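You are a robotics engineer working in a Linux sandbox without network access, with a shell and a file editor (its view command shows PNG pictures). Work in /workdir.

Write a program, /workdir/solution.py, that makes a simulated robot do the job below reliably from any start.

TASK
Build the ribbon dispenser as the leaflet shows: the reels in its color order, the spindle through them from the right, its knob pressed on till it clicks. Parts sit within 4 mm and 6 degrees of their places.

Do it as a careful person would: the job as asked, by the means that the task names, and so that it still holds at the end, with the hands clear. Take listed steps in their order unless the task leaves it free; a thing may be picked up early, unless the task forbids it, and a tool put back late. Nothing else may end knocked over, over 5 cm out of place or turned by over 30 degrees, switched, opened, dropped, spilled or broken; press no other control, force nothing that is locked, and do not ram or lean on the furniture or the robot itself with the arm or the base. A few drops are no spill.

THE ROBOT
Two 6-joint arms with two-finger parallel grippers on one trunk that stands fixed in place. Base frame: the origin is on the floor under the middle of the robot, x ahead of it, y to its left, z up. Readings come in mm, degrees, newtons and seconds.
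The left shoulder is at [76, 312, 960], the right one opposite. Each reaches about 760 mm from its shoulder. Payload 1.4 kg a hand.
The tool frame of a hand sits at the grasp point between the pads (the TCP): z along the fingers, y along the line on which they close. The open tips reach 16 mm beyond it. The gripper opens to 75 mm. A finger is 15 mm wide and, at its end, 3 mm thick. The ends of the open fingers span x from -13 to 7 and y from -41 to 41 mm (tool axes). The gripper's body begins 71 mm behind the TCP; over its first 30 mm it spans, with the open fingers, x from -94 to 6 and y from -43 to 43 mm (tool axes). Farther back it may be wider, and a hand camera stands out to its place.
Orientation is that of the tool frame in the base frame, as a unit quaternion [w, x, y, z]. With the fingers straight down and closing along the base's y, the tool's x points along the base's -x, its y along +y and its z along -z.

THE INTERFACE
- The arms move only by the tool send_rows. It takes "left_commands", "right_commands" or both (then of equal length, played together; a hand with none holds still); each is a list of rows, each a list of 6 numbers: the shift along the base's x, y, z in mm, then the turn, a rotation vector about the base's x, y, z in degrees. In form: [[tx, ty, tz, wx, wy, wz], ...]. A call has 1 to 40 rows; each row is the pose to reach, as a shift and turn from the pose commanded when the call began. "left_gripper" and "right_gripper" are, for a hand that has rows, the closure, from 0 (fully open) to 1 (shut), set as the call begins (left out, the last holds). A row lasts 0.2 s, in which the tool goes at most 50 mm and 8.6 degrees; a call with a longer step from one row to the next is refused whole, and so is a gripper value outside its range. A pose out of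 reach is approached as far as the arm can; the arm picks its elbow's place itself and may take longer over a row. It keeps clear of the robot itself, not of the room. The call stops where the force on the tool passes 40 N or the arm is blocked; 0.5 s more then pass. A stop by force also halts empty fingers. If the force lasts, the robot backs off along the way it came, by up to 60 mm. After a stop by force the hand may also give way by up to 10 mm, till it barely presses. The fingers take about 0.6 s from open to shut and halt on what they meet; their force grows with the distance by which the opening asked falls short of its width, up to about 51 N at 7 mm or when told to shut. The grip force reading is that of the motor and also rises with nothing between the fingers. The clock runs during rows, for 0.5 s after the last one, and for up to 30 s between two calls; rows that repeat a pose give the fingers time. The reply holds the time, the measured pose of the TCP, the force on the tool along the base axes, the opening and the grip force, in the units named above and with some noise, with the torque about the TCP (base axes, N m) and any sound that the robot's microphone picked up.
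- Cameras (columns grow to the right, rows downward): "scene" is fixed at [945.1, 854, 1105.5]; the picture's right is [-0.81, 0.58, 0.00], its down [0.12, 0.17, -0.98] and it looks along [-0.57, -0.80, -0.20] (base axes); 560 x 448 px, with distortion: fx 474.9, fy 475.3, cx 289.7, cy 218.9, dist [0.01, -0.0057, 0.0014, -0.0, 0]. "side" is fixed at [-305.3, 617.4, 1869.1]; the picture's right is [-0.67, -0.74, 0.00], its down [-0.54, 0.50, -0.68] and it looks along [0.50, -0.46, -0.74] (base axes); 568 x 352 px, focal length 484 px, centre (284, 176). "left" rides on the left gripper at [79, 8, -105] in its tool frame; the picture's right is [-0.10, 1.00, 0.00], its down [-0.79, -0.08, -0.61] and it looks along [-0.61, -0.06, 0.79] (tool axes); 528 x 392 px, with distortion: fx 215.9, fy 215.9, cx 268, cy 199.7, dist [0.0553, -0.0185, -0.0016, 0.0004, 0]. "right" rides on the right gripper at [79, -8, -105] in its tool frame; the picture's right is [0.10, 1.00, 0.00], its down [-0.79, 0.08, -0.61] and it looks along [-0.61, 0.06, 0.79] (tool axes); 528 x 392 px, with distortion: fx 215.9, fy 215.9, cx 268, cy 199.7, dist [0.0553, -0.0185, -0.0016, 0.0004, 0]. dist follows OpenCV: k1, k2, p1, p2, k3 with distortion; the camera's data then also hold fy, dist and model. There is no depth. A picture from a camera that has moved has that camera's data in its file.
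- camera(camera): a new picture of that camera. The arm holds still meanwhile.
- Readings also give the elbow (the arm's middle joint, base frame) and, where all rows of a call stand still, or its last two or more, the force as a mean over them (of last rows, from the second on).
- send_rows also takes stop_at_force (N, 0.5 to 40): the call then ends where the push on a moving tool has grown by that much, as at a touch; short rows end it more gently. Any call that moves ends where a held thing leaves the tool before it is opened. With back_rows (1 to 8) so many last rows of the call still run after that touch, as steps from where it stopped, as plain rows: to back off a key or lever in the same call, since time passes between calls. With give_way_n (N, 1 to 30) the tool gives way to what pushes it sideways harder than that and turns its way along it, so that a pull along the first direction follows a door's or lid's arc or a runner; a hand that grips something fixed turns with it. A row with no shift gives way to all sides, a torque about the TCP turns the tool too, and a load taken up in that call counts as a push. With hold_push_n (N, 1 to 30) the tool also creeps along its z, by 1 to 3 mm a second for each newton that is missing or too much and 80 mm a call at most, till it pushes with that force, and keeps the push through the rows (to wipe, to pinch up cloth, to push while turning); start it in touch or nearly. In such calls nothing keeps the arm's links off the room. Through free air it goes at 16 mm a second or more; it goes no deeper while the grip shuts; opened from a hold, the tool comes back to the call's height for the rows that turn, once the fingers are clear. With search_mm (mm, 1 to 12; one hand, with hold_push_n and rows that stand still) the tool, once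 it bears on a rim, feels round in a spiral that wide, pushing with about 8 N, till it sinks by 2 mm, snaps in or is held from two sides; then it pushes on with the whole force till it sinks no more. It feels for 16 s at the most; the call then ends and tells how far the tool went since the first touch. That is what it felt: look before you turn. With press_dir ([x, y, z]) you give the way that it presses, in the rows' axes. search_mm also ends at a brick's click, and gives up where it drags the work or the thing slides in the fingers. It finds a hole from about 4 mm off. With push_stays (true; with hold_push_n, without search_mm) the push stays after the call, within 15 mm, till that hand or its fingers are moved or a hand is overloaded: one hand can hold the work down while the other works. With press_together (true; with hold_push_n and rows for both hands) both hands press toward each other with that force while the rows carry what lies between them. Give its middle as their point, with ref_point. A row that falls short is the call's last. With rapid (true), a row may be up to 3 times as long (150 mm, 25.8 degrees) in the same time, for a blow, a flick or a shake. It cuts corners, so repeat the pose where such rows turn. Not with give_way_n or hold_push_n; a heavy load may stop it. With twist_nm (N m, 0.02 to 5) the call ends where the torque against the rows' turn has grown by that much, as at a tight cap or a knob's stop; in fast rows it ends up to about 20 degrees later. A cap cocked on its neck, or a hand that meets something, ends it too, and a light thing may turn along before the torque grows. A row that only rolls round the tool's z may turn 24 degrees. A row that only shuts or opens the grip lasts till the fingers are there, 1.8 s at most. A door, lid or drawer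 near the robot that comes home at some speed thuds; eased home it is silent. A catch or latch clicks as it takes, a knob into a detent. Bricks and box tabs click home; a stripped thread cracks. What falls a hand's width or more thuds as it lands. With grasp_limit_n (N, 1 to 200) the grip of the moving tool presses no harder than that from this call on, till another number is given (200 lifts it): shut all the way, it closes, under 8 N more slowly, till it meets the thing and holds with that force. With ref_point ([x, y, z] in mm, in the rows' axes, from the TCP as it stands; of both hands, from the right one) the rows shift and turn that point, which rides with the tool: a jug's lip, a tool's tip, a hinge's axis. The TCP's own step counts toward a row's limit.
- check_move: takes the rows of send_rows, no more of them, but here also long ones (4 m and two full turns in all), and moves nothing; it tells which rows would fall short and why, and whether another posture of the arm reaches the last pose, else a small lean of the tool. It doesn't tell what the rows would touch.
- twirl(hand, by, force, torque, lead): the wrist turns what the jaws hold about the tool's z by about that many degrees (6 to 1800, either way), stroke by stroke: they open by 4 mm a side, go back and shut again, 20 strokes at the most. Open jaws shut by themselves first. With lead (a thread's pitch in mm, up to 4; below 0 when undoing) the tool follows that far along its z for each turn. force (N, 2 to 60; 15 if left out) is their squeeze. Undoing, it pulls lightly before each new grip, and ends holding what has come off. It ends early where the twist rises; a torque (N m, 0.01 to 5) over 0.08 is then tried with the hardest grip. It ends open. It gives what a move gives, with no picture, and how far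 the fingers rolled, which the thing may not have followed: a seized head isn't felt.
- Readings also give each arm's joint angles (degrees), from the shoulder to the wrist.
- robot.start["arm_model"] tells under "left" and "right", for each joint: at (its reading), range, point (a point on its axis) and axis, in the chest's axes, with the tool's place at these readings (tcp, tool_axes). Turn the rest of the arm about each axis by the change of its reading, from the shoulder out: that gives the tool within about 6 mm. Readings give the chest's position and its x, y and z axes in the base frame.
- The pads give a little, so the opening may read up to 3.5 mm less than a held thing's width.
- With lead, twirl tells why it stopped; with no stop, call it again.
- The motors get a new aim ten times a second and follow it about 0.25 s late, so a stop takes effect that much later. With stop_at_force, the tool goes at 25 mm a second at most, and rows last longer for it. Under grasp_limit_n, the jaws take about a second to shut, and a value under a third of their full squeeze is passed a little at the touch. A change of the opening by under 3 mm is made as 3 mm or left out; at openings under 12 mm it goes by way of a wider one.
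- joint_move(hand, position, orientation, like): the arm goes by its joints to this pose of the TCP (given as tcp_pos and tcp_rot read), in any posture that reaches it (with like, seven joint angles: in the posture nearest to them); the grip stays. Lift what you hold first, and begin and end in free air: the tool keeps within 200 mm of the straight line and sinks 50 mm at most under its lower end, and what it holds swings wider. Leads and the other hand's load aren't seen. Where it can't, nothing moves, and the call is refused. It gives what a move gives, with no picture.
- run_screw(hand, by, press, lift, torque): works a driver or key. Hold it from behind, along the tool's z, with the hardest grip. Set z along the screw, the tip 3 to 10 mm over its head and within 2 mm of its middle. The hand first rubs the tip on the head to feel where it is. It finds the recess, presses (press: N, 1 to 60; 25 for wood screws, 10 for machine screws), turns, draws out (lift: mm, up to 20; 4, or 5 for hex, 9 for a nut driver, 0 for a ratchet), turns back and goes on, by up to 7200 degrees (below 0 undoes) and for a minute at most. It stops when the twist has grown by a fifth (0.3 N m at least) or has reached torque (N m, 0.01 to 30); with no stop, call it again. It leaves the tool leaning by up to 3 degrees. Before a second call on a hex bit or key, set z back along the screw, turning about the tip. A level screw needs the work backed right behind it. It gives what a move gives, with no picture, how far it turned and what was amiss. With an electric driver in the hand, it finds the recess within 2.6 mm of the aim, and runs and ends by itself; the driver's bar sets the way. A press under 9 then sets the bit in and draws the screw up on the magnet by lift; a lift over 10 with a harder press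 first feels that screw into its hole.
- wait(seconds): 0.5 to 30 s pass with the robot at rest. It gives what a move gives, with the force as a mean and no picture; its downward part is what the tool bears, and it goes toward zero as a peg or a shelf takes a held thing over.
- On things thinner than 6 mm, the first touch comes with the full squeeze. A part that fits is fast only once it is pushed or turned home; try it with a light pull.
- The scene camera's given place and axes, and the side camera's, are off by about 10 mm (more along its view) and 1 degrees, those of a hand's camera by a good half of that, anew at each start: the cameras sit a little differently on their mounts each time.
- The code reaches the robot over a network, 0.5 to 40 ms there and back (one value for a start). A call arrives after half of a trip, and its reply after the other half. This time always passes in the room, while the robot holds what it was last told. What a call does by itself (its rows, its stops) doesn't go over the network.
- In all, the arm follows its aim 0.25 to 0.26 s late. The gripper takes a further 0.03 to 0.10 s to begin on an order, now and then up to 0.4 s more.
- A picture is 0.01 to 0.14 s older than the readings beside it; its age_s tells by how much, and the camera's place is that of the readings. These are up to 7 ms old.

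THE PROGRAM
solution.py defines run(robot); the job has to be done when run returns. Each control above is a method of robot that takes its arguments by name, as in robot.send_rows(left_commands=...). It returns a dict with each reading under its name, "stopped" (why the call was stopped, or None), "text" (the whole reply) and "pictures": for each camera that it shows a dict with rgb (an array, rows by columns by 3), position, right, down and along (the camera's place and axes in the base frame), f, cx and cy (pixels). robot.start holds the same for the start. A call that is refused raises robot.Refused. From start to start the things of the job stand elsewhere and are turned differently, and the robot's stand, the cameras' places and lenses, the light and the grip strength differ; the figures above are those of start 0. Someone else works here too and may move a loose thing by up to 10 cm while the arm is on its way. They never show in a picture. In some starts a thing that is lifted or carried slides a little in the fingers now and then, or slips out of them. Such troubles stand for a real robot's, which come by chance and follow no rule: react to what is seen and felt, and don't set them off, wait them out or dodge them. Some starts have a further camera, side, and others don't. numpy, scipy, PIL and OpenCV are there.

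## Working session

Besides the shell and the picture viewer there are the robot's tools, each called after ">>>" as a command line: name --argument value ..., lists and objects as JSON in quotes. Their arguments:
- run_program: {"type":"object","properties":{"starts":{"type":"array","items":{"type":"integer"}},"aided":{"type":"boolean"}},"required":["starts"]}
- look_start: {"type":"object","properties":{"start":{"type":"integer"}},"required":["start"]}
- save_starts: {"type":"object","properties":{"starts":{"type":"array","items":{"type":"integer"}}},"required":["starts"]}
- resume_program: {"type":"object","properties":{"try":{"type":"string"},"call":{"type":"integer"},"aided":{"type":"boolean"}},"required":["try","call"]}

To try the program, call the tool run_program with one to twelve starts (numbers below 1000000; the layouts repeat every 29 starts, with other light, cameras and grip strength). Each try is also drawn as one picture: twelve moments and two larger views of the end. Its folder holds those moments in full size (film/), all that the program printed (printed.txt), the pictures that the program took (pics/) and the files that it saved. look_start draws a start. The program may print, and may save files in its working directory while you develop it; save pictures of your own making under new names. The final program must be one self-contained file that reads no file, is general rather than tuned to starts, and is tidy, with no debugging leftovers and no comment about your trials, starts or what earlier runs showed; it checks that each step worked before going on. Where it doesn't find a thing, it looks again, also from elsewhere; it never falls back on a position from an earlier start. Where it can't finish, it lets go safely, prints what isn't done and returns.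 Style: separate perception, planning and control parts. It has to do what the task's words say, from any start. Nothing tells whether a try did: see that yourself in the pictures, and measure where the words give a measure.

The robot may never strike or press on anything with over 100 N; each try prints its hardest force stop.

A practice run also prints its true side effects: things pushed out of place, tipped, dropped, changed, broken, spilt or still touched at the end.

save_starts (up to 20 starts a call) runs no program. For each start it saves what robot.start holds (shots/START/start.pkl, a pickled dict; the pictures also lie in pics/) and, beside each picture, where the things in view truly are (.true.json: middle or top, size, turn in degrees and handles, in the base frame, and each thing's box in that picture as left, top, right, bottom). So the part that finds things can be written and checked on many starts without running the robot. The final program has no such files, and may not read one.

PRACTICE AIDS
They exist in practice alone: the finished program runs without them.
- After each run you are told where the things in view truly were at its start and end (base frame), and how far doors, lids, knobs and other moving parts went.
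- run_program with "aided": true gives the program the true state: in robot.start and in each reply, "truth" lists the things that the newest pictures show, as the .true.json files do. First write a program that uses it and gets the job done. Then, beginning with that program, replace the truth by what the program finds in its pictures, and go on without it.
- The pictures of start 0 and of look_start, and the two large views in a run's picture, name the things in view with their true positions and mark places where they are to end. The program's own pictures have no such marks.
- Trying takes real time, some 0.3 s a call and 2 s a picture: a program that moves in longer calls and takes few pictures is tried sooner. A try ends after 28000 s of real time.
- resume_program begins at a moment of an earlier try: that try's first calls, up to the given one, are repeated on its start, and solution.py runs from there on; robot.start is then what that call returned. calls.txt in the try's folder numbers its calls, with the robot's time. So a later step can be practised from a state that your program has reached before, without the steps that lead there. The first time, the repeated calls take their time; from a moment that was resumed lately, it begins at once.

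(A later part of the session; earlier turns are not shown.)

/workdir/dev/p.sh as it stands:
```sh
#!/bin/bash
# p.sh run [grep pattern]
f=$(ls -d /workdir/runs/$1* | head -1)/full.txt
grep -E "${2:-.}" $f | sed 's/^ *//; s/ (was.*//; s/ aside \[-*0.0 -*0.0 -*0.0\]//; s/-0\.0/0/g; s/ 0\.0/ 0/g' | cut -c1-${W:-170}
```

```bash
cd /workdir && cat src/c_tkit.py src/i_transfer.py
```

```text
# ======================================================================================
# The kit, as the leaflet shows it. Round parts have z along their axis; the others have
# the axes that they end up with. Seats are given in the frame of the dispenser's base.
# ======================================================================================

SLOT_Y, PLATE_TOP, AXLE_HEIGHT, RAIL_HEIGHT, POCKET_PITCH = 82.0, 21.5, 53.5, 99.5, 28.0
HEAD_Y, KNOB_Y = -99.0, 99.0
REELS_FROM_LEFT = ("red", "yellow", "blue", "pink", "green")
ACROSS = turn(EX, -90)


def reel_shape(colour):
    def paint(points):
        radius = norm(points[:, :2])
        return np.where((abs(points[:, 2]) < 9.4) | (abs(radius - 19) < 5), colour, "grey")

    rings = [(circle(radius, 11 * s), s * EZ) for s in (1, -1) for radius in (8, 14, 24)]
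    flanges = [(lathe((28, 9.5 * s), (28, 11 * s), count=48), "grey") for s in (1, -1)]
    return Shape([(lathe((26.8, -9.5), (26.8, 9.5), count=48), colour)] + flanges, rings, paint=paint)


BASE = Shape([(box([-40, 40], [-105, 105], [0, PLATE_TOP]), "wood"), (box([-32, 32], [-71.5, 71.5], [PLATE_TOP, 41.5]), "wood")],
             [(rectangle([-15.5, 15.5], [y - 6, y + 6], PLATE_TOP), EZ) for y in (SLOT_Y, -SLOT_Y)], skin_step=10)
POST = Shape([(np.vstack([box([-25.5, 25.5], [-6, 6], [-32, 22.5]), box([-17, 17], [-6, 6], [40])]), "wood"),
              (box([-15, 15], [-5.5, 5.5], [-48, -32]), "wood"), (lathe((4, 40), (4, 48), (2.5, 52), count=16), "wood")],
             [(apply(ACROSS, circle(4.5, 6, 16)), EY), (apply(ACROSS, circle(5, -6, 16)), -EY)])
POST_SEATS = [pose([0, y, AXLE_HEIGHT]) for y in (-SLOT_Y, SLOT_Y)]
FRAME = Shape([(corners, "wood") for corners in BASE.pieces + [apply(T, POST.pieces[k]) for T in POST_SEATS for k in (0, 2)]],
              [(apply(T, line), normal) for T in POST_SEATS for line, normal in POST.marks], skin_step=8)
RAIL = Shape([(box([-15, 15], [-100, 100], [-6, 6]), "wood")],
             [(circle(4.5, 6 * s, 16) + y * EY, s * EZ) for s in (1, -1) for y in (SLOT_Y, -SLOT_Y)])
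KNOB = Shape([(lathe((12, -10), (12, 8), (10, 10)), "brown")], [(circle(4, -10, 12), -EZ)], skin_step=4)
SPINDLE = Shape([(lathe((10, -10), (12, -8), (12, 10)), "brown"), (lathe((4, 10), (4, 193), (2.5, 198.5), count=16), "grey")], skin_step=4)


def blocks(corners, places, colour="wood"):
    return Shape([(corners + [x, y, 0], colour) for x, y in places], skin_step=20)


# What is fixed to the board: the holders of the posts, and the rests of the spindle and of the rail.
FIXTURES = [blocks(box([-22, 22], [-12, 12], [0, 15.5]), [(90, 200), (90, 280)]),
            blocks(box([-13, 13], [-6, 6], [0, 14]), [(-105.5, 40), (-105.5, -60)]),
            blocks(box([-22, 22], [-5, 5], [0, 8]), [(110, -240), (110, -340)])]
SPINDLE_ON_RESTS = shifted(ACROSS, [-105.5, -99.3, 16])
TABLE_TOP, TABLE_FRONT = -9.0, -190.0

# The room in which the leaflet stands, leaning back behind the mat.
LEAFLET = Shape([(np.vstack([box([198, 420], [-275, 275], [TABLE_TOP]), box([290, 420], [-275, 275], [270])]), "grey")], skin_step=200)

# A grasp is a pose of the tool in the part's frame. final tells whether it is fit for seating the part.
Grasp = namedtuple("Grasp", "tool width final cost")


def pinches(centres, closing, first, angles, depths, width, final):
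    """Grasps that close along one axis and come from several angles round it.

    centres are pairs of a point and its cost; depths are pairs of how far the fingertips pass that point and its cost.
    """
    grasps = []
    for (centre, far), angle, (depth, shallow), sign in itertools.product(centres, angles, depths, (1, -1)):
        axes = frame(apply(turn(closing, angle), first), sign * closing)
        grasps.append(Grasp(pose(centre - axes @ [0, 0, 16 - depth], axes), width, final, far + shallow))
    return grasps


def squared(in_hand, grasp):
    """A part's pose in the hand once the pads have centred it and lie on it."""
    closing, middle = grasp.tool[:3, 1], origin(grasp.tool)
    centre = apply(in_hand, middle)
    return pose(centre * [1, 0, 1], turn_onto(in_hand[:3, :3] @ closing, EY) @ in_hand[:3, :3]) @ pose(-middle)


class Kind:
    """What one sort of part is like.

    symmetries: its turns that change nothing. rests: the poses in which it lies or stands on a level top.
    way_in: the direction, in the base's frame, in which it goes home; mouths: how far short of home it can be caught on a rim;
    tips: its points that have to find their way; aim: by how many mm and degrees they may miss.
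    """

    def __init__(self, shape, colour, symmetries, rests, grasps=(), squeeze=200, way_in=-EZ, mouths=(0,), lead=25, tips=(), aim=None):
        self.shape, self.colour, self.symmetries, self.squeeze = shape, COLOURS.index(colour), symmetries, squeeze
        self.rests = np.array([shifted(T, -EZ * apply(T, shape.corners)[:, 2].min()) for T in rests])
        self.grasps, self.way_in, self.mouths, self.entry, self.lead = list(grasps), way_in, mouths, mouths[0], lead
        self.tips, self.aim = np.array(tips, float), aim
        self.round = len(symmetries) > 4

    def nearest(self, T, other):
        """Of the poses that look like T, the one turned least from the other."""
        if self.round:
            axes = np.array([T[:3, :3] @ flip[:3, 2] for flip in self.symmetries])
            axis = axes[np.argmax(axes @ other[:3, 2])]
            return pose(origin(T), turn_onto(other[:3, 2], axis) @ other[:3, :3])
        alike = T @ self.symmetries
        return alike[np.argmin(norm(difference(alike, other)[:, 3:]))]


UPRIGHT, ROUND = np.eye(4), turn(EZ, np.arange(0, 360, 15.0))
FULL_CIRCLE = np.arange(-180, 180, 15.0)

BASE_KIND, FRAME_KIND = (Kind(shape, "wood", turn(EZ, np.array([0, 180.0])), [UPRIGHT]) for shape in (BASE, FRAME))
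POST_KIND = Kind(
    POST, "wood", UPRIGHT[None], [UPRIGHT, turn(EX, 90), turn(EX, -90)],
    pinches([(18 * EZ, 0), (28 * EZ, 0.8)], EY, -EZ, np.arange(-90, 91, 10), [(18, 0)], 12, True)
    + pinches([(5 * EZ, 0.5)], EX, -EZ, FULL_CIRCLE, [(12, 0), (2.5, 1)], 52, False),
    mouths=(16,), lead=45, tips=[(-13, 0, -48), (13, 0, -48)], aim=((0.45, 0.4, 3.5), (2.5, 2.5, 3)))
REEL_KINDS = {colour: Kind(
    reel_shape(colour), colour, np.concatenate([ROUND, ROUND @ turn(EX, 180)]), [UPRIGHT, turn(EX, 90)],
    pinches([(0 * EZ, 0.3)], EY, -EZ, (0, 15, 30, 45, 55, 90), [(7, 0)], 56, False)
    + pinches([(21 * EX, 0)], EZ, -EX, [0], [(6, 0)], 22, True)[:1],
    squeeze=22, mouths=(19,), lead=45, tips=[(0, 0, 0)], aim=((1.5, 0.7, 3.5), (1.5, 20, 1.5))) for colour in REELS_FROM_LEFT}
SPINDLE_KIND = Kind(
    SPINDLE, "brown", ROUND, [turn(EX, 92.4)],
    pinches([(-2 * EZ, 0)], EY, EZ, np.arange(0, 121, 15), [(8, 0)], 24, True),
    way_in=EY, mouths=(187.5, 23.5), lead=18, tips=[(0, 0, 198.5)], aim=((0.9, 3.5, 0.9), (0.8, 20, 0.8)))
KNOB_KIND = Kind(
    KNOB, "brown", ROUND, [UPRIGHT, turn(EX, 90), turn(EX, 180)],
    pinches([(0 * EZ, 0)], EY, -EZ, np.arange(0, 181, 15), [(6, 0), (3, 0.6)], 24, True)
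    + pinches([(0 * EZ, 0.5)], EZ, EX, [0], [(7, 0)], 20, False),
    way_in=-EY, mouths=(11,), lead=20, tips=[(0, 0, -10)], aim=((0.6, 3.5, 0.6), (2.5, 20, 2.5)))
RAIL_KIND = Kind(
    RAIL, "wood", turn(EZ, np.array([0, 180.0])), [UPRIGHT],
    pinches([(y * EY, (y / 70) ** 2) for y in (0, 30, 60, 85)], EX, -EZ, np.arange(-80, 81, 10), [(4, 0), (1.5, 0.5), (-1, 1.5)], 30, True)
    + pinches([(y * EY, 1 + (y / 70) ** 2) for y in (0, 45)], EZ, EX, FULL_CIRCLE, [(4, 0)], 12, True),
    mouths=(12,), lead=35, tips=[(0, SLOT_Y, -6), (0, -SLOT_Y, -6)], aim=((0.9, 0.8, 3.5), (1.2, 2.5, 20)))


class Part:
    """A part of the kit: its seat, where it is over the board if that is known, and which arm holds it how."""

    def __init__(self, name, kind, seat=None):
        self.name, self.kind, self.shape, self.seat = name, kind, kind.shape, seat
        self.lies, self.seated, self.doubtful = None, False, False
        self.holder = self.in_hand = self.grasp = None

    @property
    def pose(self):
        return self.holder.tool() @ self.in_hand if self.holder else self.lies


class Kit:
    """The base, and the other parts in the leaflet's order."""

    def __init__(self):
        self.base = Part("base", BASE_KIND)
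        self.posts = [Part(f"{name} post", POST_KIND, seat) for name, seat in zip(("right", "left"), POST_SEATS)]
        self.reels = [Part(f"{colour} reel", REEL_KINDS[colour], shifted(ACROSS, [0, (2 - k) * POCKET_PITCH, AXLE_HEIGHT]))
                      for k, colour in enumerate(REELS_FROM_LEFT)]
        self.spindle = Part("spindle", SPINDLE_KIND, shifted(ACROSS, [0, HEAD_Y, AXLE_HEIGHT]))
        self.knob = Part("knob", KNOB_KIND, shifted(ACROSS, [0, KNOB_Y, AXLE_HEIGHT]))
        self.rail = Part("top rail", RAIL_KIND, pose(RAIL_HEIGHT * EZ))
        self.parts = self.posts + self.reels + [self.spindle, self.knob, self.rail]

    def home(self, part):
        return self.base.lies @ part.seat

    def way_in(self, part):
        return self.base.lies[:3, :3] @ part.kind.way_in

    def progress(self, part):
        """How far a part is short of home along its way in, how far its tips are beside that way, and how far it is turned."""
        home = part.kind.nearest(self.home(part), part.pose)
        miss = apply(home, part.kind.tips) - apply(part.pose, part.kind.tips)
        return (miss @ self.way_in(part)).mean(), norm(np.cross(miss, self.way_in(part))).max(), norm(difference(home, part.pose)[3:])

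    def guided(self, part):
        """Whether a part is some way into its seat."""
        short, aside, turned = self.progress(part)
        return -5 < short < part.kind.entry and aside < 6 and turned < 12

    def in_seat(self, part):
        short, aside, turned = self.progress(part)
        return abs(short) < 2.5 and aside < 3 and turned < 5

    def put(self, part, T):
        """Notes where a part lies. What is seated in the base goes with it."""
        if part is self.base and part.lies is not None:
            for other in self.parts:
                if other.seated and not other.holder:
                    other.lies = T @ inverse(part.lies) @ other.lies
        part.lies = T

    def things(self, *without):
        """The shapes and poses of all that is known to be there, but for some parts."""
        parts = [part for part in [self.base] + self.parts if part not in without and part.pose is not None]
        return [(part.shape, part.pose) for part in parts] + [(shape, np.eye(4)) for shape in FIXTURES]
# An arm with one of its grasps on a part, and what it costs to come by it or to finish with it.
Hold = namedtuple("Hold", "arm grasp cost")

# A change of hold: who takes the part, with the part at which pose, in the air or from the mat.
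Change = namedtuple("Change", "taker station in_air")

STAND_OFF = 45.0
LIFT = 30.0


def open_width(grasp, spare=22):
    return min(grasp.width + spare, 75)


def lowest_point(tools, opening):
    return np.min([apply(T, shape.corners)[..., 2].min(1) - margin for shape, T, margin in hand_bodies(tools, opening)], 0)


class Transfer:
    """Chooses how a part gets to its seat: with one grasp, or changed from hand to hand or by way of the mat."""

    def __init__(self, planner, part):
        self.planner, self.part, self.kind, self.kit = planner, part, part.kind, planner.kit
        self.arms = planner.rig.arms
        self.obstacles = {arm: planner.obstacles(arm, part) for arm in self.arms}
        self.grasps = [grasp._replace(tool=alike @ grasp.tool) for grasp in self.kind.grasps for alike in self.kind.symmetries]

    def _strain(self, arm, ways, openings, wanted=6.0, keep=None):
        """What it costs an arm to pass through each row of tool poses, for nearness to its joints' ends and to things."""
        cost = shortfall(arm.model.room(ways).min(1), 1.5, 11) + shortfall(origin(ways[:, 0] @ arm.model.mount)[:, 2], 10, 60)
        rows = np.argsort(cost)[:min(np.isfinite(cost).sum(), keep or len(cost))]
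        cost[np.setdiff1d(np.arange(len(cost)), rows)] = np.inf
        for step in range(ways.shape[1]):
            rows = rows[np.isfinite(cost[rows])]
            bodies = arm_bodies(arm, arm.model.joints_for(ways[rows, step]), openings[rows])
            cost[rows] += shortfall(clearance(bodies, self.obstacles[arm]), 0.5, wanted) / (1 + step)
        return cost

    def present_hold(self):
        return Hold(self.part.holder, self.part.grasp._replace(tool=inverse(self.part.in_hand)), 0)

    def _take_cost(self, arm, tools, grasps):
        ways = np.stack([tools, backed(tools, STAND_OFF), shifted(tools, self.way_out())], 1)
        return self._strain(arm, ways, np.array([open_width(grasp) for grasp in grasps]))

    def way_out(self):
        """The shift that frees the part from where it lies: back along its way in if it is on that, else up."""
        way_in = self.kit.way_in(self.part)
        if self.kit.guided(self.part) and way_in[2] > -0.5:
            return -way_in * (self.kind.entry - self.kit.progress(self.part)[0] + 15)
        return LIFT * EZ

    def seat_way(self, tools):
        """For poses of the tool with the part at home: those, and the poses on the way in and after letting go."""
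        way_in = self.kit.way_in(self.part)
        return np.stack([tools, shifted(tools, -way_in * (self.kind.entry + self.kind.lead)), shifted(tools, -way_in * self.kind.entry / 2),
                         backed(tools, 30)], -3)

    def _seat_cost(self, arm, tools, grasps, spare=4):
        return self._strain(arm, self.seat_way(tools), np.array([grasp.width + spare for grasp in grasps]))

    def _holds(self, T, cost_of, grasps):
        """Each arm's best holds on the part at a pose, one for each grasp whatever the part's symmetry."""
        holds, count = [], len(self.kind.symmetries)
        grasps = [grasp._replace(tool=alike @ grasp.tool) for grasp in grasps for alike in self.kind.symmetries]
        for arm in self.arms:
            costs = cost_of(arm, T @ np.array([grasp.tool for grasp in grasps]), grasps) + [grasp.cost for grasp in grasps]
            best = costs.reshape(-1, count).argmin(1) + np.arange(0, len(grasps), count)
            holds += [Hold(arm, grasps[k], costs[k]) for k in best if np.isfinite(costs[k])]
        return holds

    def _alike(self, holds):
        """The best of the holds that only the part's symmetry tells apart."""
        best = {}
        for hold in sorted(holds, key=lambda hold: hold.cost):
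            best.setdefault((hold.arm, self._family(hold.grasp)), hold)
        return list(best.values())

    def _family(self, grasp):
        return min(tuple(np.round(T[:3].ravel(), 1) + 0.0) for T in self.kind.symmetries @ grasp.tool)

    def _spread(self, holds):
        return [hold._replace(grasp=hold.grasp._replace(tool=T)) for hold in holds for T in self.kind.symmetries @ hold.grasp.tool]

    def seat_for(self, spare=4):
        """The best pose of the tool with the held part at home, and its cost with so much room to spare for the fingers."""
< truncated lines 273-308 >
...can be let go of on the mat from this hold, or as near over it as the fingers allow."""
        arm, opening, (stations, costs) = hold.arm, open_width(hold.grasp, 16), self._mat_stations(self.kind.rests, hold.grasp)
        tools = stations @ hold.grasp.tool
        raised = np.maximum(2 - lowest_point(tools, opening), 0)
        tools = shifted(tools, np.outer(raised, EZ))
        ways = np.stack([tools, backed(tools, STAND_OFF), shifted(tools, LIFT * EZ)], 1)
        costs = costs + raised / 2 + shortfall(arm.model.room(ways).min(1), 5, 16)
        rows = np.argsort(costs)[:40]
        costs = costs[rows] + self._strain(arm, ways[rows], np.full(len(rows), opening))
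        if not np.isfinite(costs).any():
            raise Setback(f"no place is found to lay the {self.part.name} down")
        return tools[rows[np.argmin(costs)]] @ inverse(hold.grasp.tool)

    def _reach(self, holds, stations, air):
        """What each hold costs at each station as far as the joints and the mat tell."""
        table = np.zeros((len(holds), len(stations)))
        for k, hold in enumerate(holds):
            tools = stations @ hold.grasp.tool
            table[k] = shortfall(hold.arm.model.room(tools), 5, 16)
            lowest = lowest_point(tools, hold.grasp.width + 10)
            table[k] += shortfall(lowest, 15, 35) if air else shortfall(lowest, 0.5, 4)
            table[k] += np.maximum((tools @ hold.arm.model.mount)[:, 2, 2] + 0.6, 0) * 2
        return table

    def _hands_apart(self, giver, takers):
        """What it costs to have one hand on the part while each of some others comes for it, or the first draws back."""
        tools = np.array([taker.grasp.tool for taker in takers])
        openings = np.array([open_width(taker.grasp) for taker in takers])
        held = hand_bodies(giver.grasp.tool, giver.grasp.width) + hand_bodies(backed(giver.grasp.tool, 10), open_width(giver.grasp, 14))[:2]
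        gaps = clearance(hand_bodies(tools, openings), held)
        near = gaps > 0
        gaps[near] = np.minimum(gaps[near], clearance(hand_bodies(tools[near], np.array([t.grasp.width for t in takers])[near])[:2], held))
        return shortfall(gaps, 3, 18)

    def _station_cost(self, giver, taker, station, air):
        """The full cost of one change of hold."""
        give, take = station @ giver.grasp.tool, station @ taker.grasp.tool
        raised = give if air else shifted(give, LIFT * EZ)
        cost = self._strain(giver.arm, np.array([[give, backed(give, STAND_OFF), raised]]), np.array([open_width(giver.grasp, 14)]), 20 if air else 6)
        raised = take if air else shifted(take, LIFT * EZ)
        cost += self._strain(taker.arm, np.array([[take, backed(take, STAND_OFF), raised]]), np.array([open_width(taker.grasp)]), 20 if air else 6)
        if air and np.isfinite(cost[0]):
            standing = arm_bodies(giver.arm, giver.arm.model.joints_for(give), giver.grasp.width)
            coming = arm_bodies(taker.arm, taker.arm.model.joints_for(np.array([take, backed(take, STAND_OFF)])), open_width(taker.grasp))
            cost += shortfall(clearance(coming[2:], standing[2:]).min(), 12, FAR)
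            cost += shortfall(clearance([Obstacle(self.kind.shape, station[None], 0)], self.obstacles[giver.arm]), 15, FAR)
        return cost[0]

    def _changes(self, givers, takers):
        """The cheapest changes of hold at first sight, as (cost, giver, taker, station, in the air)."""
        options, rests = [], self.kind.rests[:1] if self.part in self.kit.reels else self.kind.rests
        for air, (stations, costs) in ((True, self._air_stations()), (False, self._mat_stations(rests, givers[0].grasp))):
            give = self._reach(givers, stations, air)
            usable = np.isfinite(give).any(0)
            stations, costs, give = stations[usable], costs[usable], give[:, usable]
            take = self._reach(takers, stations, air) + np.array([taker.cost for taker in takers])[:, None]
            for giver, row in zip(givers, give):
                total = giver.cost + row + costs + take
                if air:
                    rows = [k for k, taker in enumerate(takers) if taker.arm is not giver.arm and np.isfinite(total[k]).any()]
                    apart_cost = np.full(len(takers), np.inf)
                    apart_cost[rows] = self._hands_apart(giver, [takers[k] for k in rows]) if rows else 0
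                    total += apart_cost[:, None]
                for k, s in zip(*np.unravel_index(np.argsort(total, axis=None)[:12], total.shape)):
                    if np.isfinite(total[k, s]):
                        options.append((total[k, s], total[k, s] - row[s] - take[k, s] + takers[k].cost, giver, takers[k], stations[s], air))
        return sorted(options, key=lambda option: option[0])

    def _best_change(self, givers, takers):
        best = (np.inf,)
        for k, (rough, fixed, giver, taker, station, air) in enumerate(self._changes(givers, takers)[:60] if givers and takers else ()):
            if rough < best[0] or k < 8:
                best = min(best, (max(rough, fixed + self._station_cost(giver, taker, station, air)), giver, taker, station, air), key=lambda b: b[0])
        return best

    def plan(self, changes=0):
        """The next hold and the change that follows it, or None to go straight to the seat. The more changes so far, the sooner None."""
        part = self.part
        starts = [self.present_hold()] if part.holder else self._alike(self._holds(part.lies, self._take_cost, self.kind.grasps))
        if not starts:
            raise OutOfReach(f"the {part.name} can't be taken where it lies")
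        finals = self._alike(self._holds(self.kit.home(part), self._seat_cost, [grasp for grasp in self.kind.grasps if grasp.final]))
        if part is self.kit.knob:
            finals = [hold for hold in finals if hold.arm.side > 0]
        seat_costs = {(hold.arm, self._family(hold.grasp)): hold.cost - hold.grasp.cost for hold in finals}
        if part.holder:
            allowed = part.grasp.final and any(hold.arm is part.holder for hold in finals)
            direct = [(self.seat_for()[1] if allowed else np.inf, starts[0])]
        else:
            direct = [(hold.cost + seat_costs.get((hold.arm, self._family(hold.grasp)), np.inf), hold) for hold in starts]
        cost, hold = min(direct, key=lambda option: option[0])
        if cost < 4.5 + 5 * changes:
            return hold, None
        starts = sorted(starts, key=lambda hold: hold.cost)[:16]
        finals = sorted(finals, key=lambda hold: hold.cost)[:20]
        change = self._best_change(starts, self._spread(finals))
        if np.isfinite(cost) and cost < change[0] + 2:
            return hold, None
        if not np.isfinite(change[0]):
            change = self._best_change(starts, self._spread(self._between(finals)))
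        if not np.isfinite(change[0]):
            return starts[0], Change(None, self.spot_aside(starts[0]), False)
        return change[1], Change(*change[2:])

    def _between(self, finals):
        """Holds from which one more change leads to a final one."""
        picks = self.planner.random.permutation(len(self.kind.grasps))[:40]
        holds = [Hold(arm, self.kind.grasps[k], self.kind.grasps[k].cost) for arm in self.arms for k in picks]
        best = {}
        for rough, _, giver, *_ in self._changes(holds, self._spread(finals[:8])):
            best.setdefault(id(giver), giver._replace(cost=rough))
        return list(best.values())[:max(4, 100 // len(self.kind.symmetries))]


# A level push on a part: the part's poses before and after, where it is touched, and the push's direction and length.
Stroke = namedtuple("Stroke", "before after place way length cost")


def off_board(points):
    """How far points lie beyond the board's edges; below zero over it."""
    return (abs(points[..., :2]) - BOARD_HALF).max(-1)


class Raking(Transfer):
    """Chooses how the shut fingertips push a part that no grasp reaches."""

    STEP, STEPS = 10.0, 9

    def _levelled(self, T, floor):
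        """The part's pose once it lies flat again, on the floor given or on what holds it higher."""
        up = T[:3, np.argmax(abs(T[2, :3]))]
        T = pose(origin(T), turn_onto(up * np.sign(up[2]), EZ) @ T[:3, :3])
        return shifted(T, EZ * max(floor - apply(T, self.kind.shape.corners)[:, 2].min(), 0))

    def _slid(self, T, point, way, stops):
        """The poses through which the part slides and turns when this point of it is pushed; it pivots about a stop that it meets."""
        cloud, poses = self.kind.shape.cloud, [T]
        gyration = (norm((apply(T, cloud) - origin(T))[:, :2]) ** 2).mean()

        def gaps(at):
            return np.min([shape.distance(apply(at, cloud) + 4 * EZ, FAR) for shape in stops], 0)

        least = min(gaps(T).min() - 0.5, 0)
        for _ in range(self.STEPS):
            lever = np.cross(apply(T, point) - origin(T), way)[2]
            slide = self.STEP / (1 + lever ** 2 / gyration)
            free = nudged(T, np.r_[slide * way, 0, 0, np.degrees(slide * lever / gyration)])
            met = apply(T, cloud)[gaps(free) < least]
            levers = np.cross(apply(T, point) - met, way)[:, 2]
            if not len(met):
                T = free
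            elif (levers > 35).all() or (levers < -35).all():
                k = np.argmin(abs(levers))
                T = pose(met[k]) @ turn(EZ, np.degrees(self.STEP / levers[k])) @ pose(-met[k]) @ T
            else:
                break
            poses.append(T)
        return np.array(poses)

    def _safe_steps(self, poses, on_table):
        """Through how many of these poses the part may go: clear of other things, and gaining foothold on the board if it has little."""
        shape = self.kind.shape
        things = [Obstacle(other, at, 0) for other, at in self.kit.things(self.part) + [(TUB, np.eye(4)), (PAPERS, np.eye(4))] if other not in FIXTURES]
        gaps = clearance([Obstacle(shape, poses, 0)], things)
        foothold = -off_board(apply(poses, shape.cloud)).min(1)
        gaining = on_table | (foothold > np.minimum(foothold[0] + 0.4 * self.STEP * np.arange(len(poses)), 30))
        return np.cumprod(((gaps > min(gaps[0] - 0.5, 5)) & gaining & (origin(poses)[:, 0] > -120))[1:]).sum()

    def _strokes(self, T):
        """Pushes on the sides of the part at a pose. Those cost more that take it into the room where the leaflet may stand."""
        shape, strokes = self.kind.shape, {}
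        points, normals, cloud = apply(T, shape.skin), shape.normal @ T[:3, :3].T, apply(T, shape.cloud)
        on_table = bool(off_board(cloud).min() > -2)
        flat = self._levelled(T, TABLE_TOP * on_table)
        for k in np.flatnonzero(abs(normals[:, 2]) < 0.5):
            way, beside, patch = -unit(normals[k] * [1, 1, 0]), (cloud - points[k]) * [1, 1, 0], tuple(np.r_[shape.skin[k] / 20, shape.normal[k]].round())
            top, across = cloud[norm(beside) < 9, 2].max(), np.cross(beside, way)[:, 2]
            if patch not in strokes and min(across.max(), -across.min()) > 10:
                poses, strokes[patch] = self._slid(flat, shape.skin[k], way, FIXTURES + [BOARD] * on_table), []
                depths = np.maximum.accumulate(-LEAFLET.distance(apply(poses, shape.corners) * [1, 1, 0] + 30 * EZ).min(1))
                for n in range(self._safe_steps(poses, on_table), 1, -2):
                    floor = TABLE_TOP * (off_board(points[k] + np.outer([-25, n * self.STEP], way)).min() > 12)
                    cost = max(floor + 11.5 - top, 0) / 2 + max(depths[n] - max(depths[0], 0), 0) / 4 + way[0] * np.sign(points[k, 0])
                    place = np.r_[points[k, :2], np.clip(top - 9, floor + 3.5, 10)]
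                    if top > floor + 6.5:
                        strokes[patch].append(Stroke(T, poses[n], place, way, n * self.STEP, cost + self.planner.random.uniform(3, 4)))
        return sum(strokes.values(), [])

    def _pusher(self, stroke):
        """The best way to make a stroke: its cost, the arm, and the tool's poses at both ends."""
        best = (np.inf, None)
        yaw, tilt, roll, gap = np.array(list(itertools.product((-24, -12, 0, 12, 24), (0, 20, 32, 40, 46, 52, 58), range(-90, 91, 30), (9, 16, 24)))).T
        for arm in self.arms:
            outward = stroke.place - apply(arm.model.stand, [60, 300 * arm.side, 960])
            tools = aimed(0 * EZ, yaw + np.degrees(np.arctan2(outward[1], outward[0])), tilt, roll)
            tips = apply(tools, box([-4, 6], [-3, 3], [16]))
            tools = shifted(tools, stroke.place - np.outer(gap, stroke.way) - np.c_[tips.mean(1)[:, :2], tips[..., 2].min(1)])
            ways, shut = np.stack([tools, shifted(tools, np.outer(gap + stroke.length, stroke.way)), shifted(tools, LIFT * EZ)], 1), 0 * gap
            costs = tilt / 40 + gap / 20 + self._strain(arm, ways, shut, 3)
            rows = np.isfinite(costs)
            costs[rows] += shortfall(clearance(hand_bodies(tools[rows], shut[rows]), [Obstacle(self.kind.shape, stroke.before, 0)]), 1.5, 4)
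            best = min(best, (costs.min(), arm, *ways[np.argmin(costs), :2]), key=lambda option: option[0])
        return best

    def plan(self):
        """The first of the fewest strokes after which the part can be taken, with its arm and the tool's poses at both ends."""
        T, tools = self.part.lies, np.array([grasp.tool for grasp in self.grasps])
        if self.kind.round and abs(T[2, 2]) < 0.5:
            raise Setback(f"the {self.part.name} can't be taken, and would roll away from a push")
        tools = tools[lowest_point(T @ tools, 40) > apply(T, self.kind.shape.corners)[:, 2].min()]

        def onward(start, cost, first):
            for stroke in self._strokes(start):
                remoteness = max(14 - max(arm.model.room(stroke.after @ tools).max() for arm in self.arms), 0)
                yield cost + stroke.cost + remoteness / 20, cost + stroke.cost, stroke, first

        queue, reached, best = list(onward(T, 0, None)), [T], (np.inf, None)
        while queue and len(reached) < 120:
            hope, cost, stroke, first = queue.pop(np.argmin([entry[0] for entry in queue]))
            if hope > best[0] - 4:
                break
            if norm(difference(np.array(reached), stroke.after) * [1, 1, 1, 2, 2, 2]).min() < 12:
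                continue
            effort, *push = self._pusher(stroke)
            if effort < 7:
                cost, first = cost + effort / 2, first or (stroke, *push)
                taking = min([1.5 * hold.cost for hold in self._holds(stroke.after, self._take_cost, self.kind.grasps)] + [hope + 30])
                best = min(best, (cost + taking, first), key=lambda option: option[0])
                reached.append(stroke.after)
                queue += onward(stroke.after, cost, first)
        if best[1] is None:
            raise Setback(f"the {self.part.name} can't be reached")
        return best[1]
```

```bash
cd /workdir && cat src/p_handling.py src/n_moving.py src/o_scouting.py
```

```text
class Handler:
    """Takes parts, passes them from hand to hand and lays them down."""

    def __init__(self, mover, watch):
        self.mover, self.watch, self.planner = mover, watch, mover.planner
        self.rig, self.kit = watch.rig, watch.kit

    def _see(self, part, arm, tool):
        """Checks in a new picture that the part is where a pose of the tool, given in the part's frame, was planned for."""
        planned, pictures = part.pose, [self.watch.look(arm)]
        if self.watch.follow(part, pictures) is Seen.GONE:
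            if part.holder and not pictures[0].located:
                raise Setback(f"the {part.name} is not seen in the other hand")
            if not part.holder and not part.seated and not self.watch.search(part, pictures):
                part.doubtful = True
                raise Setback(f"the {part.name} is not where it was")
        if not part.holder:
            part.lies = part.kind.nearest(part.lies, planned)
        change = difference(part.pose @ tool, planned @ tool)
        if norm(change[:3]) > 9 or norm(change[3:]) > 12:
            part.doubtful = not part.holder
            raise Setback(f"the {part.name} is {norm(change[:3]):.0f} mm and {norm(change[3:]):.0f} degrees from where it was")

    def grasp(self, part, arm, grasp, alone=True):
        """Closes a hand on a part, where it lies or as the other hand holds it."""
        if abs(arm.opening - open_width(grasp)) > 3:
            arm.grip(open_width(grasp))
        self.mover.travel(arm, arm.model.joints_for(backed(part.pose @ grasp.tool, STAND_OFF)), alone)
        self._see(part, arm, grasp.tool)
        arm.line(part.pose @ grasp.tool)
        self._see(part, arm, grasp.tool)
        tool = part.pose @ grasp.tool
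        arm.settle(tool, [(0, 0, 8)], tolerances(tool, (1.8, 1.5, 1.5), (2.5, 3, 2.5)), 4)
        T = part.pose
        arm.grip(0, part.kind.squeeze)
        if not -4.5 < arm.opening - grasp.width < 3:
            part.doubtful = not part.holder
            raise Setback(f"the fingers stand {arm.opening:.0f} mm apart on the {part.name}")
        if part.holder:
            self.let_go(part)
        arm.load, part.holder, part.grasp, part.seated = part, arm, grasp, False
        part.in_hand = squared(inverse(arm.tool()) @ T, grasp)

    def let_go(self, part):
        arm = part.holder
        self.mover.open_hand(arm, open_width(part.grasp, 16))
        part.lies, part.holder, arm.load = part.pose, None, None
        self.mover.draw_back(arm)

    def measure_hold(self, part):
        if self.watch.follow(part, [self.watch.look(part.holder)]) is Seen.GONE:
            part.doubtful = True
            raise Setback(f"the {part.name} is not seen in the hand")

    def pick(self, part, hold, way_out):
        self.grasp(part, hold.arm, hold.grasp)
        hold.arm.line(shifted(hold.arm.tool(), way_out), free=False)
        self.measure_hold(part)

    def hand_over(self, part, taker, station):
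        giver = part.holder
        self.mover.travel(giver, giver.model.joints_for(station @ inverse(part.in_hand)))
        self.measure_hold(part)
        self.grasp(part, taker.arm, taker.grasp, alone=False)
        self.measure_hold(part)

    def lay_down(self, part, station):
        arm = part.holder
        self.mover.travel(arm, arm.model.joints_for(shifted(station, LIFT * EZ) @ inverse(part.in_hand)))
        self.watch.follow(part, [self.watch.look(arm)])
        arm.line(shifted(station, 0.5 * EZ) @ inverse(part.in_hand), free=False)
        self.let_go(part)
        part.doubtful = self.watch.follow(part, [self.watch.look(arm)]) is not Seen.THERE

    def rake(self, part):
        """Draws a part that no grasp reaches nearer with the shut fingertips."""
        stroke, arm, start, end = Raking(self.planner, part).plan()
        arm.grip(0, 10)
        self.mover.travel(arm, arm.model.joints_for(shifted(start, LIFT * EZ)))
        self._see(part, arm, inverse(part.lies) @ start)
        arm.line(start)
        arm.settle(start, [(0, 0, 16)], tolerances(np.eye(4), (2.5, 2.5, 1.2), (3, 3, 3)), 3)
        part.lies, part.doubtful = stroke.after, True
        arm.line(end, step=5, free=False)
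        arm.line(shifted(arm.tool(), 1.5 * LIFT * EZ - 8 * stroke.way), free=False)

    def put_aside(self, part):
        """Lays a part on the mat, if it is held."""
        if part.holder:
            transfer = Transfer(self.planner, part)
            self.lay_down(part, transfer.spot_aside(transfer.present_hold()))
            part.doubtful = True
class Mover:
    """Moves the arms through free air."""

    def __init__(self, planner):
        self.planner, self.rig = planner, planner.rig

    def travel(self, arm, q, alone=True):
        """Takes an arm to these joint angles; alone, the other arm is parked first if it is in the way."""
        other = self.rig.other(arm)
        if alone and clearance(arm_bodies(arm, q[None], arm.opening, arm.load), self.planner.other_arm(arm, 50))[0] < FAR:
            self.park(other)
        way = self.planner.route(arm, q)
        if way is None and alone:
            self.park(other)
            way = self.planner.route(arm, q)
        if way is None:
            raise Setback(f"no clear way is found for the {arm.name} arm")
        arm.swing(way)

    def park(self, arm):
        rest = self.planner.rest(arm)
        if abs(arm.q - rest).max() > 3:
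            self.travel(arm, rest, alone=False)

    def to_view(self, arm, points, hiding, later=(), **wishes):
        """Takes an arm to where its camera sees these points well, while the other stays; tells whether it got there."""
        for q in itertools.islice(self.planner.viewpoints(arm, points, hiding, later, **wishes), 8):
            way = self.planner.route(arm, q)
            if way is not None and (not len(later) or arm.may_swing(way, later)):
                arm.swing(way)
                return True
        return False

    def open_hand(self, arm, widest):
        """Opens the fingers as far toward the widest as there is room."""
        openings = np.arange(arm.opening + 5, max(widest, arm.opening + 5) + 1, 2.0)
        obstacles = self.planner.obstacles(arm, arm.load) + self.planner.other_arm(arm, 0)
        gaps = clearance(hand_bodies(np.array([arm.tool()] * len(openings)), openings)[:2], obstacles)
        arm.relax()
        arm.grip(openings[max(np.sum(np.minimum.accumulate(gaps) > 3) - 1, 0)])

    def draw_back(self, arm, distance=STAND_OFF):
        """Takes the tool away from what it is near, along the clearest of a few straight lines."""
        tool = arm.tool()
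        ways = unit([-tool[:3, 2], EZ - 2 * tool[:3, 2], EZ - tool[:3, 2] / 2, EZ, arm.side * EY, -EX])
        obstacles = self.planner.obstacles(arm) + self.planner.other_arm(arm, 0)
        costs = 0.3 * np.arange(len(ways))
        for k, way in enumerate(ways):
            tools = shifted(tool, np.outer(np.linspace(0.15, 1, 6) * distance, way))
            gaps = clearance(arm_bodies(arm, arm.model.joints_for(tools), arm.opening, arm.load), obstacles)
            costs[k] += np.maximum(4 - gaps, 0).mean() + 100 * (arm.model.room(tools).min() < min(0.5, arm.model.room(tool) - 0.3))
        arm.line(shifted(tool, distance * ways[np.argmin(costs)]), free=False)
class Scout:
    """Carries the cameras to where they find the board and the parts."""

    # Tool poses of the first look round: x, y, z, yaw, tilt and roll for the left arm, mirrored for the right.
    SURVEY = ((340, 280, 1000, 0, 15, 0), (400, 300, 960, 10, 30, 25), (400, 200, 930, -15, 35, 0), (420, 130, 920, -40, 35, 0),
              (430, 150, 920, 0, 45, 0), (430, 230, 930, -20, 10, -40), (430, 260, 930, -20, 10, 45), (400, 300, 930, -60, 30, 0),
              (400, 380, 960, 0, 20, 0))
    # Places on the board that a search goes round.
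    PLACES = np.array([(x, y, 0) for x in (-120, 20, 150) for y in (-380, -240, -90, 90, 240, 360)], float)

    def __init__(self, mover, watch):
        self.mover, self.watch, self.planner = mover, watch, mover.planner
        self.rig, self.kit = watch.rig, watch.kit

    def survey(self):
        """Finds the board, and in the same pictures the parts; what these don't show well is looked for from elsewhere."""
        for arm in self.rig.arms:
            arm.jump(self.planner.rest(arm))
        sights = []
        for arm in self.rig.arms:
            sights.append([])
            for x, y, z, yaw, tilt, roll in self.SURVEY:
                arm.swing([joints_for(arm.side, aimed([x, y * arm.side, z], yaw * arm.side, tilt, roll * arm.side))[0]])
                sights[-1].append(self.rig.sight(arm))
            arm.swing([self.planner.rest(arm)])
        self.watch.calibrate(sights)
        pictures = [sight.picture for own in sights for sight in own]
        kit = self.kit
        missing = [part for part in [kit.base, kit.rail] + kit.posts + kit.reels + [kit.spindle, kit.knob] if not self.watch.search(part, pictures)]
        for part in missing:
            with suppress(GiveUp, Setback):
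                self.find(part)
        kit.knob.doubtful = kit.rail.doubtful = True
        if all(post.lies is not None for post in kit.posts):
            kit.posts[0].lies, kit.posts[1].lies = sorted((post.lies for post in kit.posts), key=lambda T: T[1, 3])

    def pictures_of(self, points, count, *without):
        """Close pictures of some points from unlike sides, by whichever free arm is nearer."""
        pictures = []
        free = sorted((arm for arm in self.rig.arms if not arm.load), key=lambda arm: norm(apply(arm.model.stand, [60, 300 * arm.side, 960]) - points.mean(0)))
        for _ in range(count):
            for arm in free:
                if not self.rig.other(arm).load:
                    with suppress(Setback):
                        self.mover.park(self.rig.other(arm))
                if self.mover.to_view(arm, points, self.kit.things(*without), beside=[origin(p.pose) for p in pictures], downward=55):
                    pictures.append(self.watch.look(arm))
                    break
        return pictures

    def inspect(self, part):
        """Looks at a part closely from two sides, and finds it anew in those pictures."""
        pictures = self.pictures_of(apply(part.lies, part.shape.sketch), 2, part)
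        if pictures and part is not self.kit.base and self.kit.guided(part) and self.watch.follow(part, pictures) is Seen.THERE:
            return True
        return bool(pictures) and self.watch.search(part, pictures, close=True)

    def review(self):
        """Looks the dispenser over; a part that is not seen in its seat, nor at a closer look, no longer counts as seated."""
        kit = self.kit
        pictures = self.pictures_of(apply(kit.base.lies, FRAME.sketch), 2, kit.base, *kit.parts)
        self.watch.follow(kit.base, pictures)
        for part in [part for part in kit.parts if part.seated]:
            if self.watch.follow(part, pictures) is Seen.GONE or not kit.in_seat(part):
                part.seated = self.inspect(part) and kit.in_seat(part)
                part.doubtful = not part.seated

    def inspect_held(self, part):
        """Looks at a held part with the other hand's camera; tells whether it is found in the fingers."""
        arm = part.holder
        other, pictures = self.rig.other(arm), [self.watch.look(arm)]
        hiding = self.kit.things(part) + [body[:2] for body in arm_bodies(arm, arm.q, arm.opening)]
        for _ in range(2):
            if self.mover.to_view(other, apply(part.pose, part.shape.sketch), hiding, beside=[origin(p.pose) for p in pictures], downward=30):
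                pictures.append(self.watch.look(other))
        return self.watch.follow(part, pictures) is Seen.THERE

    def find(self, part, last_seen=None):
        """Looks for a part round where it was last seen, then all over the board."""
        start = np.zeros(3) if last_seen is None else origin(last_seen) * [1, 1, 0]
        places = self.PLACES[np.argsort(norm(self.PLACES - start))]
        pictures = []
        for place in ([] if last_seen is None else [start]) + list(places):
            part.lies = None
            pictures = pictures[-3:] + self.pictures_of(place + circle(70, 10, 8), 1, part)
            if pictures and self.watch.search(part, pictures) and self.inspect(part):
                return
        part.lies = None
        raise GiveUp(f"the {part.name} is not found")
```

```bash
cd /workdir && sed -n 84,125p src/i_transfer.py; dev/p.sh 039_start29 | tail -60 | cut -c1-200
```

```text
    def seat_for(self, spare=4):
        """The best pose of the tool with the held part at home, and its cost with so much room to spare for the fingers."""
        arm, grasp, _ = self.present_hold()
        tools = self.kit.home(self.part) @ self.kind.symmetries @ grasp.tool
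        costs = self._seat_cost(arm, tools, [grasp] * len(tools), spare)
        return tools[np.argmin(costs)], costs.min()

    def hold_in_seat(self, arm):
        """The best grasp for one arm on the part where it lies, without taking it away."""
        tools = self.part.lies @ np.array([grasp.tool for grasp in self.grasps])
        costs = self._strain(arm, np.stack([tools, backed(tools, STAND_OFF)], 1), np.array([open_width(grasp) for grasp in self.grasps]))
        costs += [grasp.cost for grasp in self.grasps] + 2 * (1 - tools[:, :3, 2] @ self.part.lies[:3, 2])
        if not np.isfinite(costs).any():
            raise Setback(f"the {self.part.name} can't be held in its seat")
        return self.grasps[np.argmin(costs)]

    def _air_stations(self, count=1500):
        """Poses of the part at which it may change hands, low over the mat, and their costs."""
        random = self.planner.random
        places = apply(self.arms[0].model.stand, random.uniform([340, -130, 749 + 95], [470, 130, 749 + 200], (count, 3)))
        places[:, 0] = np.clip(places[:, 0], -100, 20)
        poses = pose(places, Rotation.random(count, rng=random).as_matrix())
        return poses, places[:, 2] / 200 + 6 * (self.kind is KNOB_KIND)

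    def _mat_stations(self, rests, grasp):
        """Poses in which the part may be laid on a free piece of the mat, with this grasp uppermost, and their costs."""
        rests = np.array([min(rest @ self.kind.symmetries, key=lambda T: (T @ grasp.tool)[2, 2]) for rest in rests])
        places = np.mgrid[-100:101:40, -320:321:40, 0:1].reshape(3, -1).T
        poses = (shifted(turn(EZ, np.arange(0, 360, 20.0))[:, None], places).reshape(-1, 1, 4, 4) @ rests).reshape(-1, 4, 4)
        poses = poses[(abs(apply(poses, self.kind.shape.corners[::5])[..., :2]) < MAT_HALF - 15).all((1, 2))]
        poses = poses[self.planner.random.permutation(len(poses))[:1500]]
        bench = {id(obstacle) for obstacle in BENCH}
        gaps = clearance([Obstacle(self.kind.shape, poses, 0)], [o for o in self.obstacles[self.arms[0]] if id(o) not in bench])
        may_roll = self.kind.round & (abs(poses[:, 2, 2]) < 0.5)
        return poses[gaps > 15], (shortfall(gaps, 15, FAR) / 3 + 2.5 + 3 * may_roll)[gaps > 15]

    def spot_aside(self, hold):
        """Where the part can be let go of on the mat from this hold, or as near over it as the fingers allow."""
        arm, opening, (stations, costs) = hold.arm, open_width(hold.grasp, 16), self._mat_stations(self.kind.rests, hold.grasp)
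        tools = stations @ hold.grasp.tool
        raised = np.maximum(2 - lowest_point(tools, opening), 0)
[1388] aimed in 3, J2, hover 5.4 tips [-3.2 -2.3 11.1 -3.9 -2.3 12.9] turn [-0.6 0.8 -0.2] aside [-3.7 -2.1 0]
[1394] measured tips [-1.6 -1.9 16.9 -2.6 -1.9 18.9] turn [-0.7 0.8 -0.4] base [-0.1 -0.1 0]
[1395] aimed in 1, J2, hover 5.9 tips [-4.0 -2.0 11.0 -4.0 -2.0 13.0] turn [-0.7 0.6 0] aside [-3.7 -2.1 0]
[1396] line -> tips [-0.7 4.9 17.1 -0.1 5.0 11.5] turn [2.0 0 0.2] F [1.3 -0.5 1.4]
[1397] line -> tips [1.3 0.1 19.5 1.4 0.1 19.3] turn [0.1 -0.5 0] F [3.0 0.1 -1.2]
[1400] aimed in 3, J2, hover 5.2 tips [1.0 4.2 12.2 1.2 4.2 11.8] turn [0.1 -0.6 0] aside [1.4 4.5 0]
[1407] measured tips [1.7 4.7 17.9 2.3 4.7 17.7] turn [0.1 -0.7 0.2] base [0.1 -0.1 0]
[1407] aimed in 0, J2, hover 5.8 tips [0.5 4.6 12.1 1.2 4.6 11.9] turn [0.1 -0.7 0.2] aside [1.4 4.5 0]
[1408] line -> tips [1.9 3.3 14.1 3.0 3.3 11.8] turn [0.8 -0.9 0.4] F [5.3 -0.5 0.8]
[1409] line -> tips [1.9 0.1 21.0 1.9 0.1 20.6] turn [0.1 -0.8 0] F [2.8 -0.6 0]
top rail: the top rail does not find its way in
[1412] PLAN top rail: right w30 yaw86 tilt32 direct cost 0  0.3s
[1419] measured tips [1.9 -1.7 47.2 1.2 -1.7 47.3] turn [-0.1 -0.1 -0.2] base [0.3 1.0 -0.1]
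[1423] aimed in 4, J2, hover 5.7 tips [-0.2 -0.4 12.6 0.5 -0.4 11.4] turn [0.4 -0.3 0.3]
[1429] measured tips [0.8 0 18.6 1.1 0 17.7] turn [0.3 -0.6 0.1] base [-0.2 0 0]
[1429] aimed in 0, J2, hover 6.2 tips [-0.5 -0.1 12.5 -0.2 -0.1 11.5] turn [0.3 -0.6 0.1]
[1430] line -> tips [-0.5 4.3 17.6 0.3 4.4 12.2] turn [1.9 -0.2 0.3] F [-0.2 -0.3 1.6]
[1431] line -> tips [1.8 0.4 19.5 2.0 0.4 19.0] turn [0.2 -0.5 0.1] F [2.2 -0.4 0.2]
[1431] aimed in 0, J2, hover 7.2 tips [0.4 0.2 12.3 0.6 0.2 11.7] turn [0.2 -0.5 0.1]
[1437] measured tips [1.5 0.1 19.2 1.6 0.1 18.7] turn [0.2 -0.4 0] base [0 -0.2 0]
[1437] aimed in 0, J2, hover 7.0 tips [0.1 0 12.3 0.3 0 11.7] turn [0.2 -0.4 0]
[1438] line -> tips [0.9 0.1 12.4 0.7 0.1 11.6] turn [0.3 -0.4 -0.1] F [1.8 0 1.1]
[1439] line -> tips [1.1 4.7 17.0 1.5 4.8 10.9] turn [2.1 -0.8 0.1] F [-4.3 -0.5 2.3]
[1440] line -> tips [2.0 0.8 19.9 2.0 0.8 19.5] turn [0.1 -0.5 0] F [2.3 0.5 -0.6]
[1440] aimed in 0, J2, hover 7.7 tips [0.5 0.6 12.2 0.5 0.6 11.8] turn [0.1 -0.5 0] aside [0.9 0.7 0]
[1446] measured tips [2.1 0.2 20.1 2.1 0.2 19.6] turn [0.2 -0.3 0] base [0.1 -0.2 0]
[1448] aimed in 2, J2, hover 5.9 tips [1.5 0.4 12.7 0.8 0.4 11.3] turn [0.5 0.1 -0.2] aside [0.9 0.7 0]
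[1449] line -> tips [0.7 0.8 13.9 1.2 0.9 12.0] turn [0.7 -0.6 0.2] F [7.0 -0.1 2.0]
[1450] line -> tips [0.9 5.1 18.3 1.6 5.2 11.5] turn [2.4 -0.8 0.2] F [2.5 -1.1 4.1]
[1451] line -> tips [2.3 0 18.2 2.0 0 17.9] turn [0.1 -0.5 -0.1] F [-0.3 -0.7 -1.5]
[1452] aimed in 1, J2, hover 5.5 tips [0.0 -1.3 11.5 0.1 -1.3 12.5] turn [-0.3 -0.5 0] aside [-0.2 -1.7 0]
[1458] measured tips [1.0 -0.4 16.8 1.0 -0.4 18.0] turn [-0.4 -0.5 0] base [-0.2 -0.4 0]
[1460] aimed in 2, J2, hover 4.1 tips [0.1 -1.6 11.0 0.4 -1.6 13.0] turn [-0.7 -0.6 0.1] aside [-0.2 -1.7 0]
[1461] line -> tips [0.4 3.2 15.7 0.9 3.2 12.0] turn [1.3 -0.1 0.2] F [4.2 -0.1 1.8]
[1462] line -> tips [1.8 0.6 19.0 1.4 0.6 18.3] turn [0.2 0 -0.1] F [3.5 -0.3 -0.4]
[1471] aimed in 9, J2, hover 5.7 tips [-1.1 1.9 13.2 -1.8 1.9 10.8] turn [0.9 1.0 -0.2] aside [-1.7 1.9 0]
[1477] measured tips [-0.6 2.7 18.5 -1.0 2.7 16.5] turn [0.7 1.0 -0.1] base [0.0 -0.1 0]
[1478] aimed in 1, J2, hover 4.4 tips [-1.3 1.8 12.5 -1.8 1.8 11.5] turn [0.4 1.0 -0.2] aside [-1.7 1.9 0]
[1479] line -> tips [-0.8 1.8 13.2 -0.2 1.9 11.7] turn [0.5 -0.4 0.2] F [0.3 0.3 0.7]
[1480] line -> tips [0.0 4.5 16.4 1.0 4.6 11.5] turn [1.7 -0.7 0.3] F [-1.1 -0.6 2.4]
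[1481] line -> tips [1.5 0.4 20.3 1.4 0.4 19.9] turn [0.1 -0.3 0] F [1.3 0.7 -0.4]
[1482] aimed in 1, J2, hover 4.3 tips [3.5 -0.9 11.4 3.1 -0.9 12.6] turn [-0.4 -0.9 -0.1] aside [3.5 -0.5 0]
[1488] measured tips [5.0 -1.5 15.6 4.4 -1.5 16.6] turn [-0.3 -1.1 -0.2] base [0.3 0.2 -0.1]
[1490] aimed in 2, J2, hover 6.0 tips [3.3 -0.4 12.1 3.0 -0.4 11.9] turn [0.1 -1.1 -0.1] aside [3.5 -0.5 0]
[1491] line -> tips [2.4 3.7 16.1 3.1 3.8 11.4] turn [1.6 -0.8 0.2] F [7.9 -1.6 1.5]
[1492] line -> tips [2.0 -0.1 20.3 2.0 -0.1 20.1] turn [0.1 -0.4 0] F [2.8 0.1 -0.1]
[1494] aimed in 2, J2, hover 6.2 tips [-3.8 -1.5 11.4 -3.8 -1.5 12.6] turn [-0.4 0.3 0] aside [-3.7 -2.1 0]
[1500] measured tips [-2.7 -2.6 18.2 -2.4 -2.6 18.9] turn [-0.2 0.1 0.1] base [0.1 -0.1 0]
[1500] aimed in 0, J2, hover 6.5 tips [-4.0 -2.7 11.7 -3.7 -2.7 12.3] turn [-0.2 0.1 0.1] aside [-3.7 -2.1 0]
[1501] line -> tips [-0.6 2.3 15.4 0 2.4 11.2] turn [1.5 0 0.2] F [4.1 0.2 1.0]
[1502] line -> tips [-0.9 6.3 19.4 0.1 6.5 10.3] turn [3.2 -0.3 0.3] F [-0.2 -1.0 4.3]
[1503] line -> tips [3.2 -0.5 19.7 2.6 -0.5 19.2] turn [0.2 -0.6 -0.2] F [1.9 0.1 -0.8]
[1508] aimed in 5, J2, hover 4.3 tips [1.2 4.1 12.8 1.8 4.1 11.2] turn [0.6 -0.6 0.2] aside [1.4 4.5 0]
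[1514] measured tips [1.5 5.8 16.7 1.7 5.8 16.0] turn [0.2 -0.5 0.1] base [-0.3 0.1 0]
[1522] aimed in 8, J2, hover 3.6 tips [0.9 4.6 11.1 2.1 4.6 12.9] turn [-0.6 -1.2 0.4] aside [1.4 4.5 0]
[1523] line -> tips [0 5.5 17.9 0.8 5.6 11.6] turn [2.2 -0.6 0.3] F [-1.6 0 -0.4]
[1524] line -> tips [0.8 -0.3 18.5 0.4 -0.3 18.4] turn [0.0 -0.2 -0.1] F [2.7 -0.2 -0.3]
top rail: the top rail does not find its way in
GIVEUP too many setbacks with the top rail
calls 1540 pictures 345 real 1881
```

```bash
cd /workdir && grep -n "camera\|^ *15[12][0-9]" runs/039_start29/calls.txt | tail -22 | cut -c1-140; ls runs/039_start29/film | head -20
```

```text
1510:1510 2556.8 s check_move
1511:1511 2556.8 s check_move
1512:1512 2563.6 s send_rows
1513:1513 2563.6 s camera
1514:1514 2563.7 s camera
1515:1515 2565.6 s send_rows
1516:1516 2566.9 s send_rows
1517:1517 2568.3 s send_rows
1518:1518 2569.6 s send_rows
1519:1519 2570.9 s send_rows
1520:1520 2572.3 s send_rows
1521:1521 2573.7 s send_rows
1522:1522 2575.0 s send_rows
1523:1523 2578.0 s send_rows
1524:1524 2579.7 s send_rows
1525:1525 2579.8 s check_move
1526:1526 2586.5 s send_rows
1527:1527 2589.3 s send_rows
1528:1528 2589.8 s check_move
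1529:1529 2598.4 s send_rows
1531:1531 2604.3 s camera
1536:1536 2611.8 s camera
00_0s.png
01_52s.png
02_130s.png
03_243s.png
04_401s.png
05_623s.png
06_919s.png
07_1133s.png
08_1399s.png
09_1813s.png
10_2230s.png
11_2621s.png
```

```bash
cd /workdir && F=1 S=420 C=2 python3 dev/see.py 039_start29 top,base 0 1513 1514 1499 1500 2>&1 | tail -3
```

```text
(no output)
```

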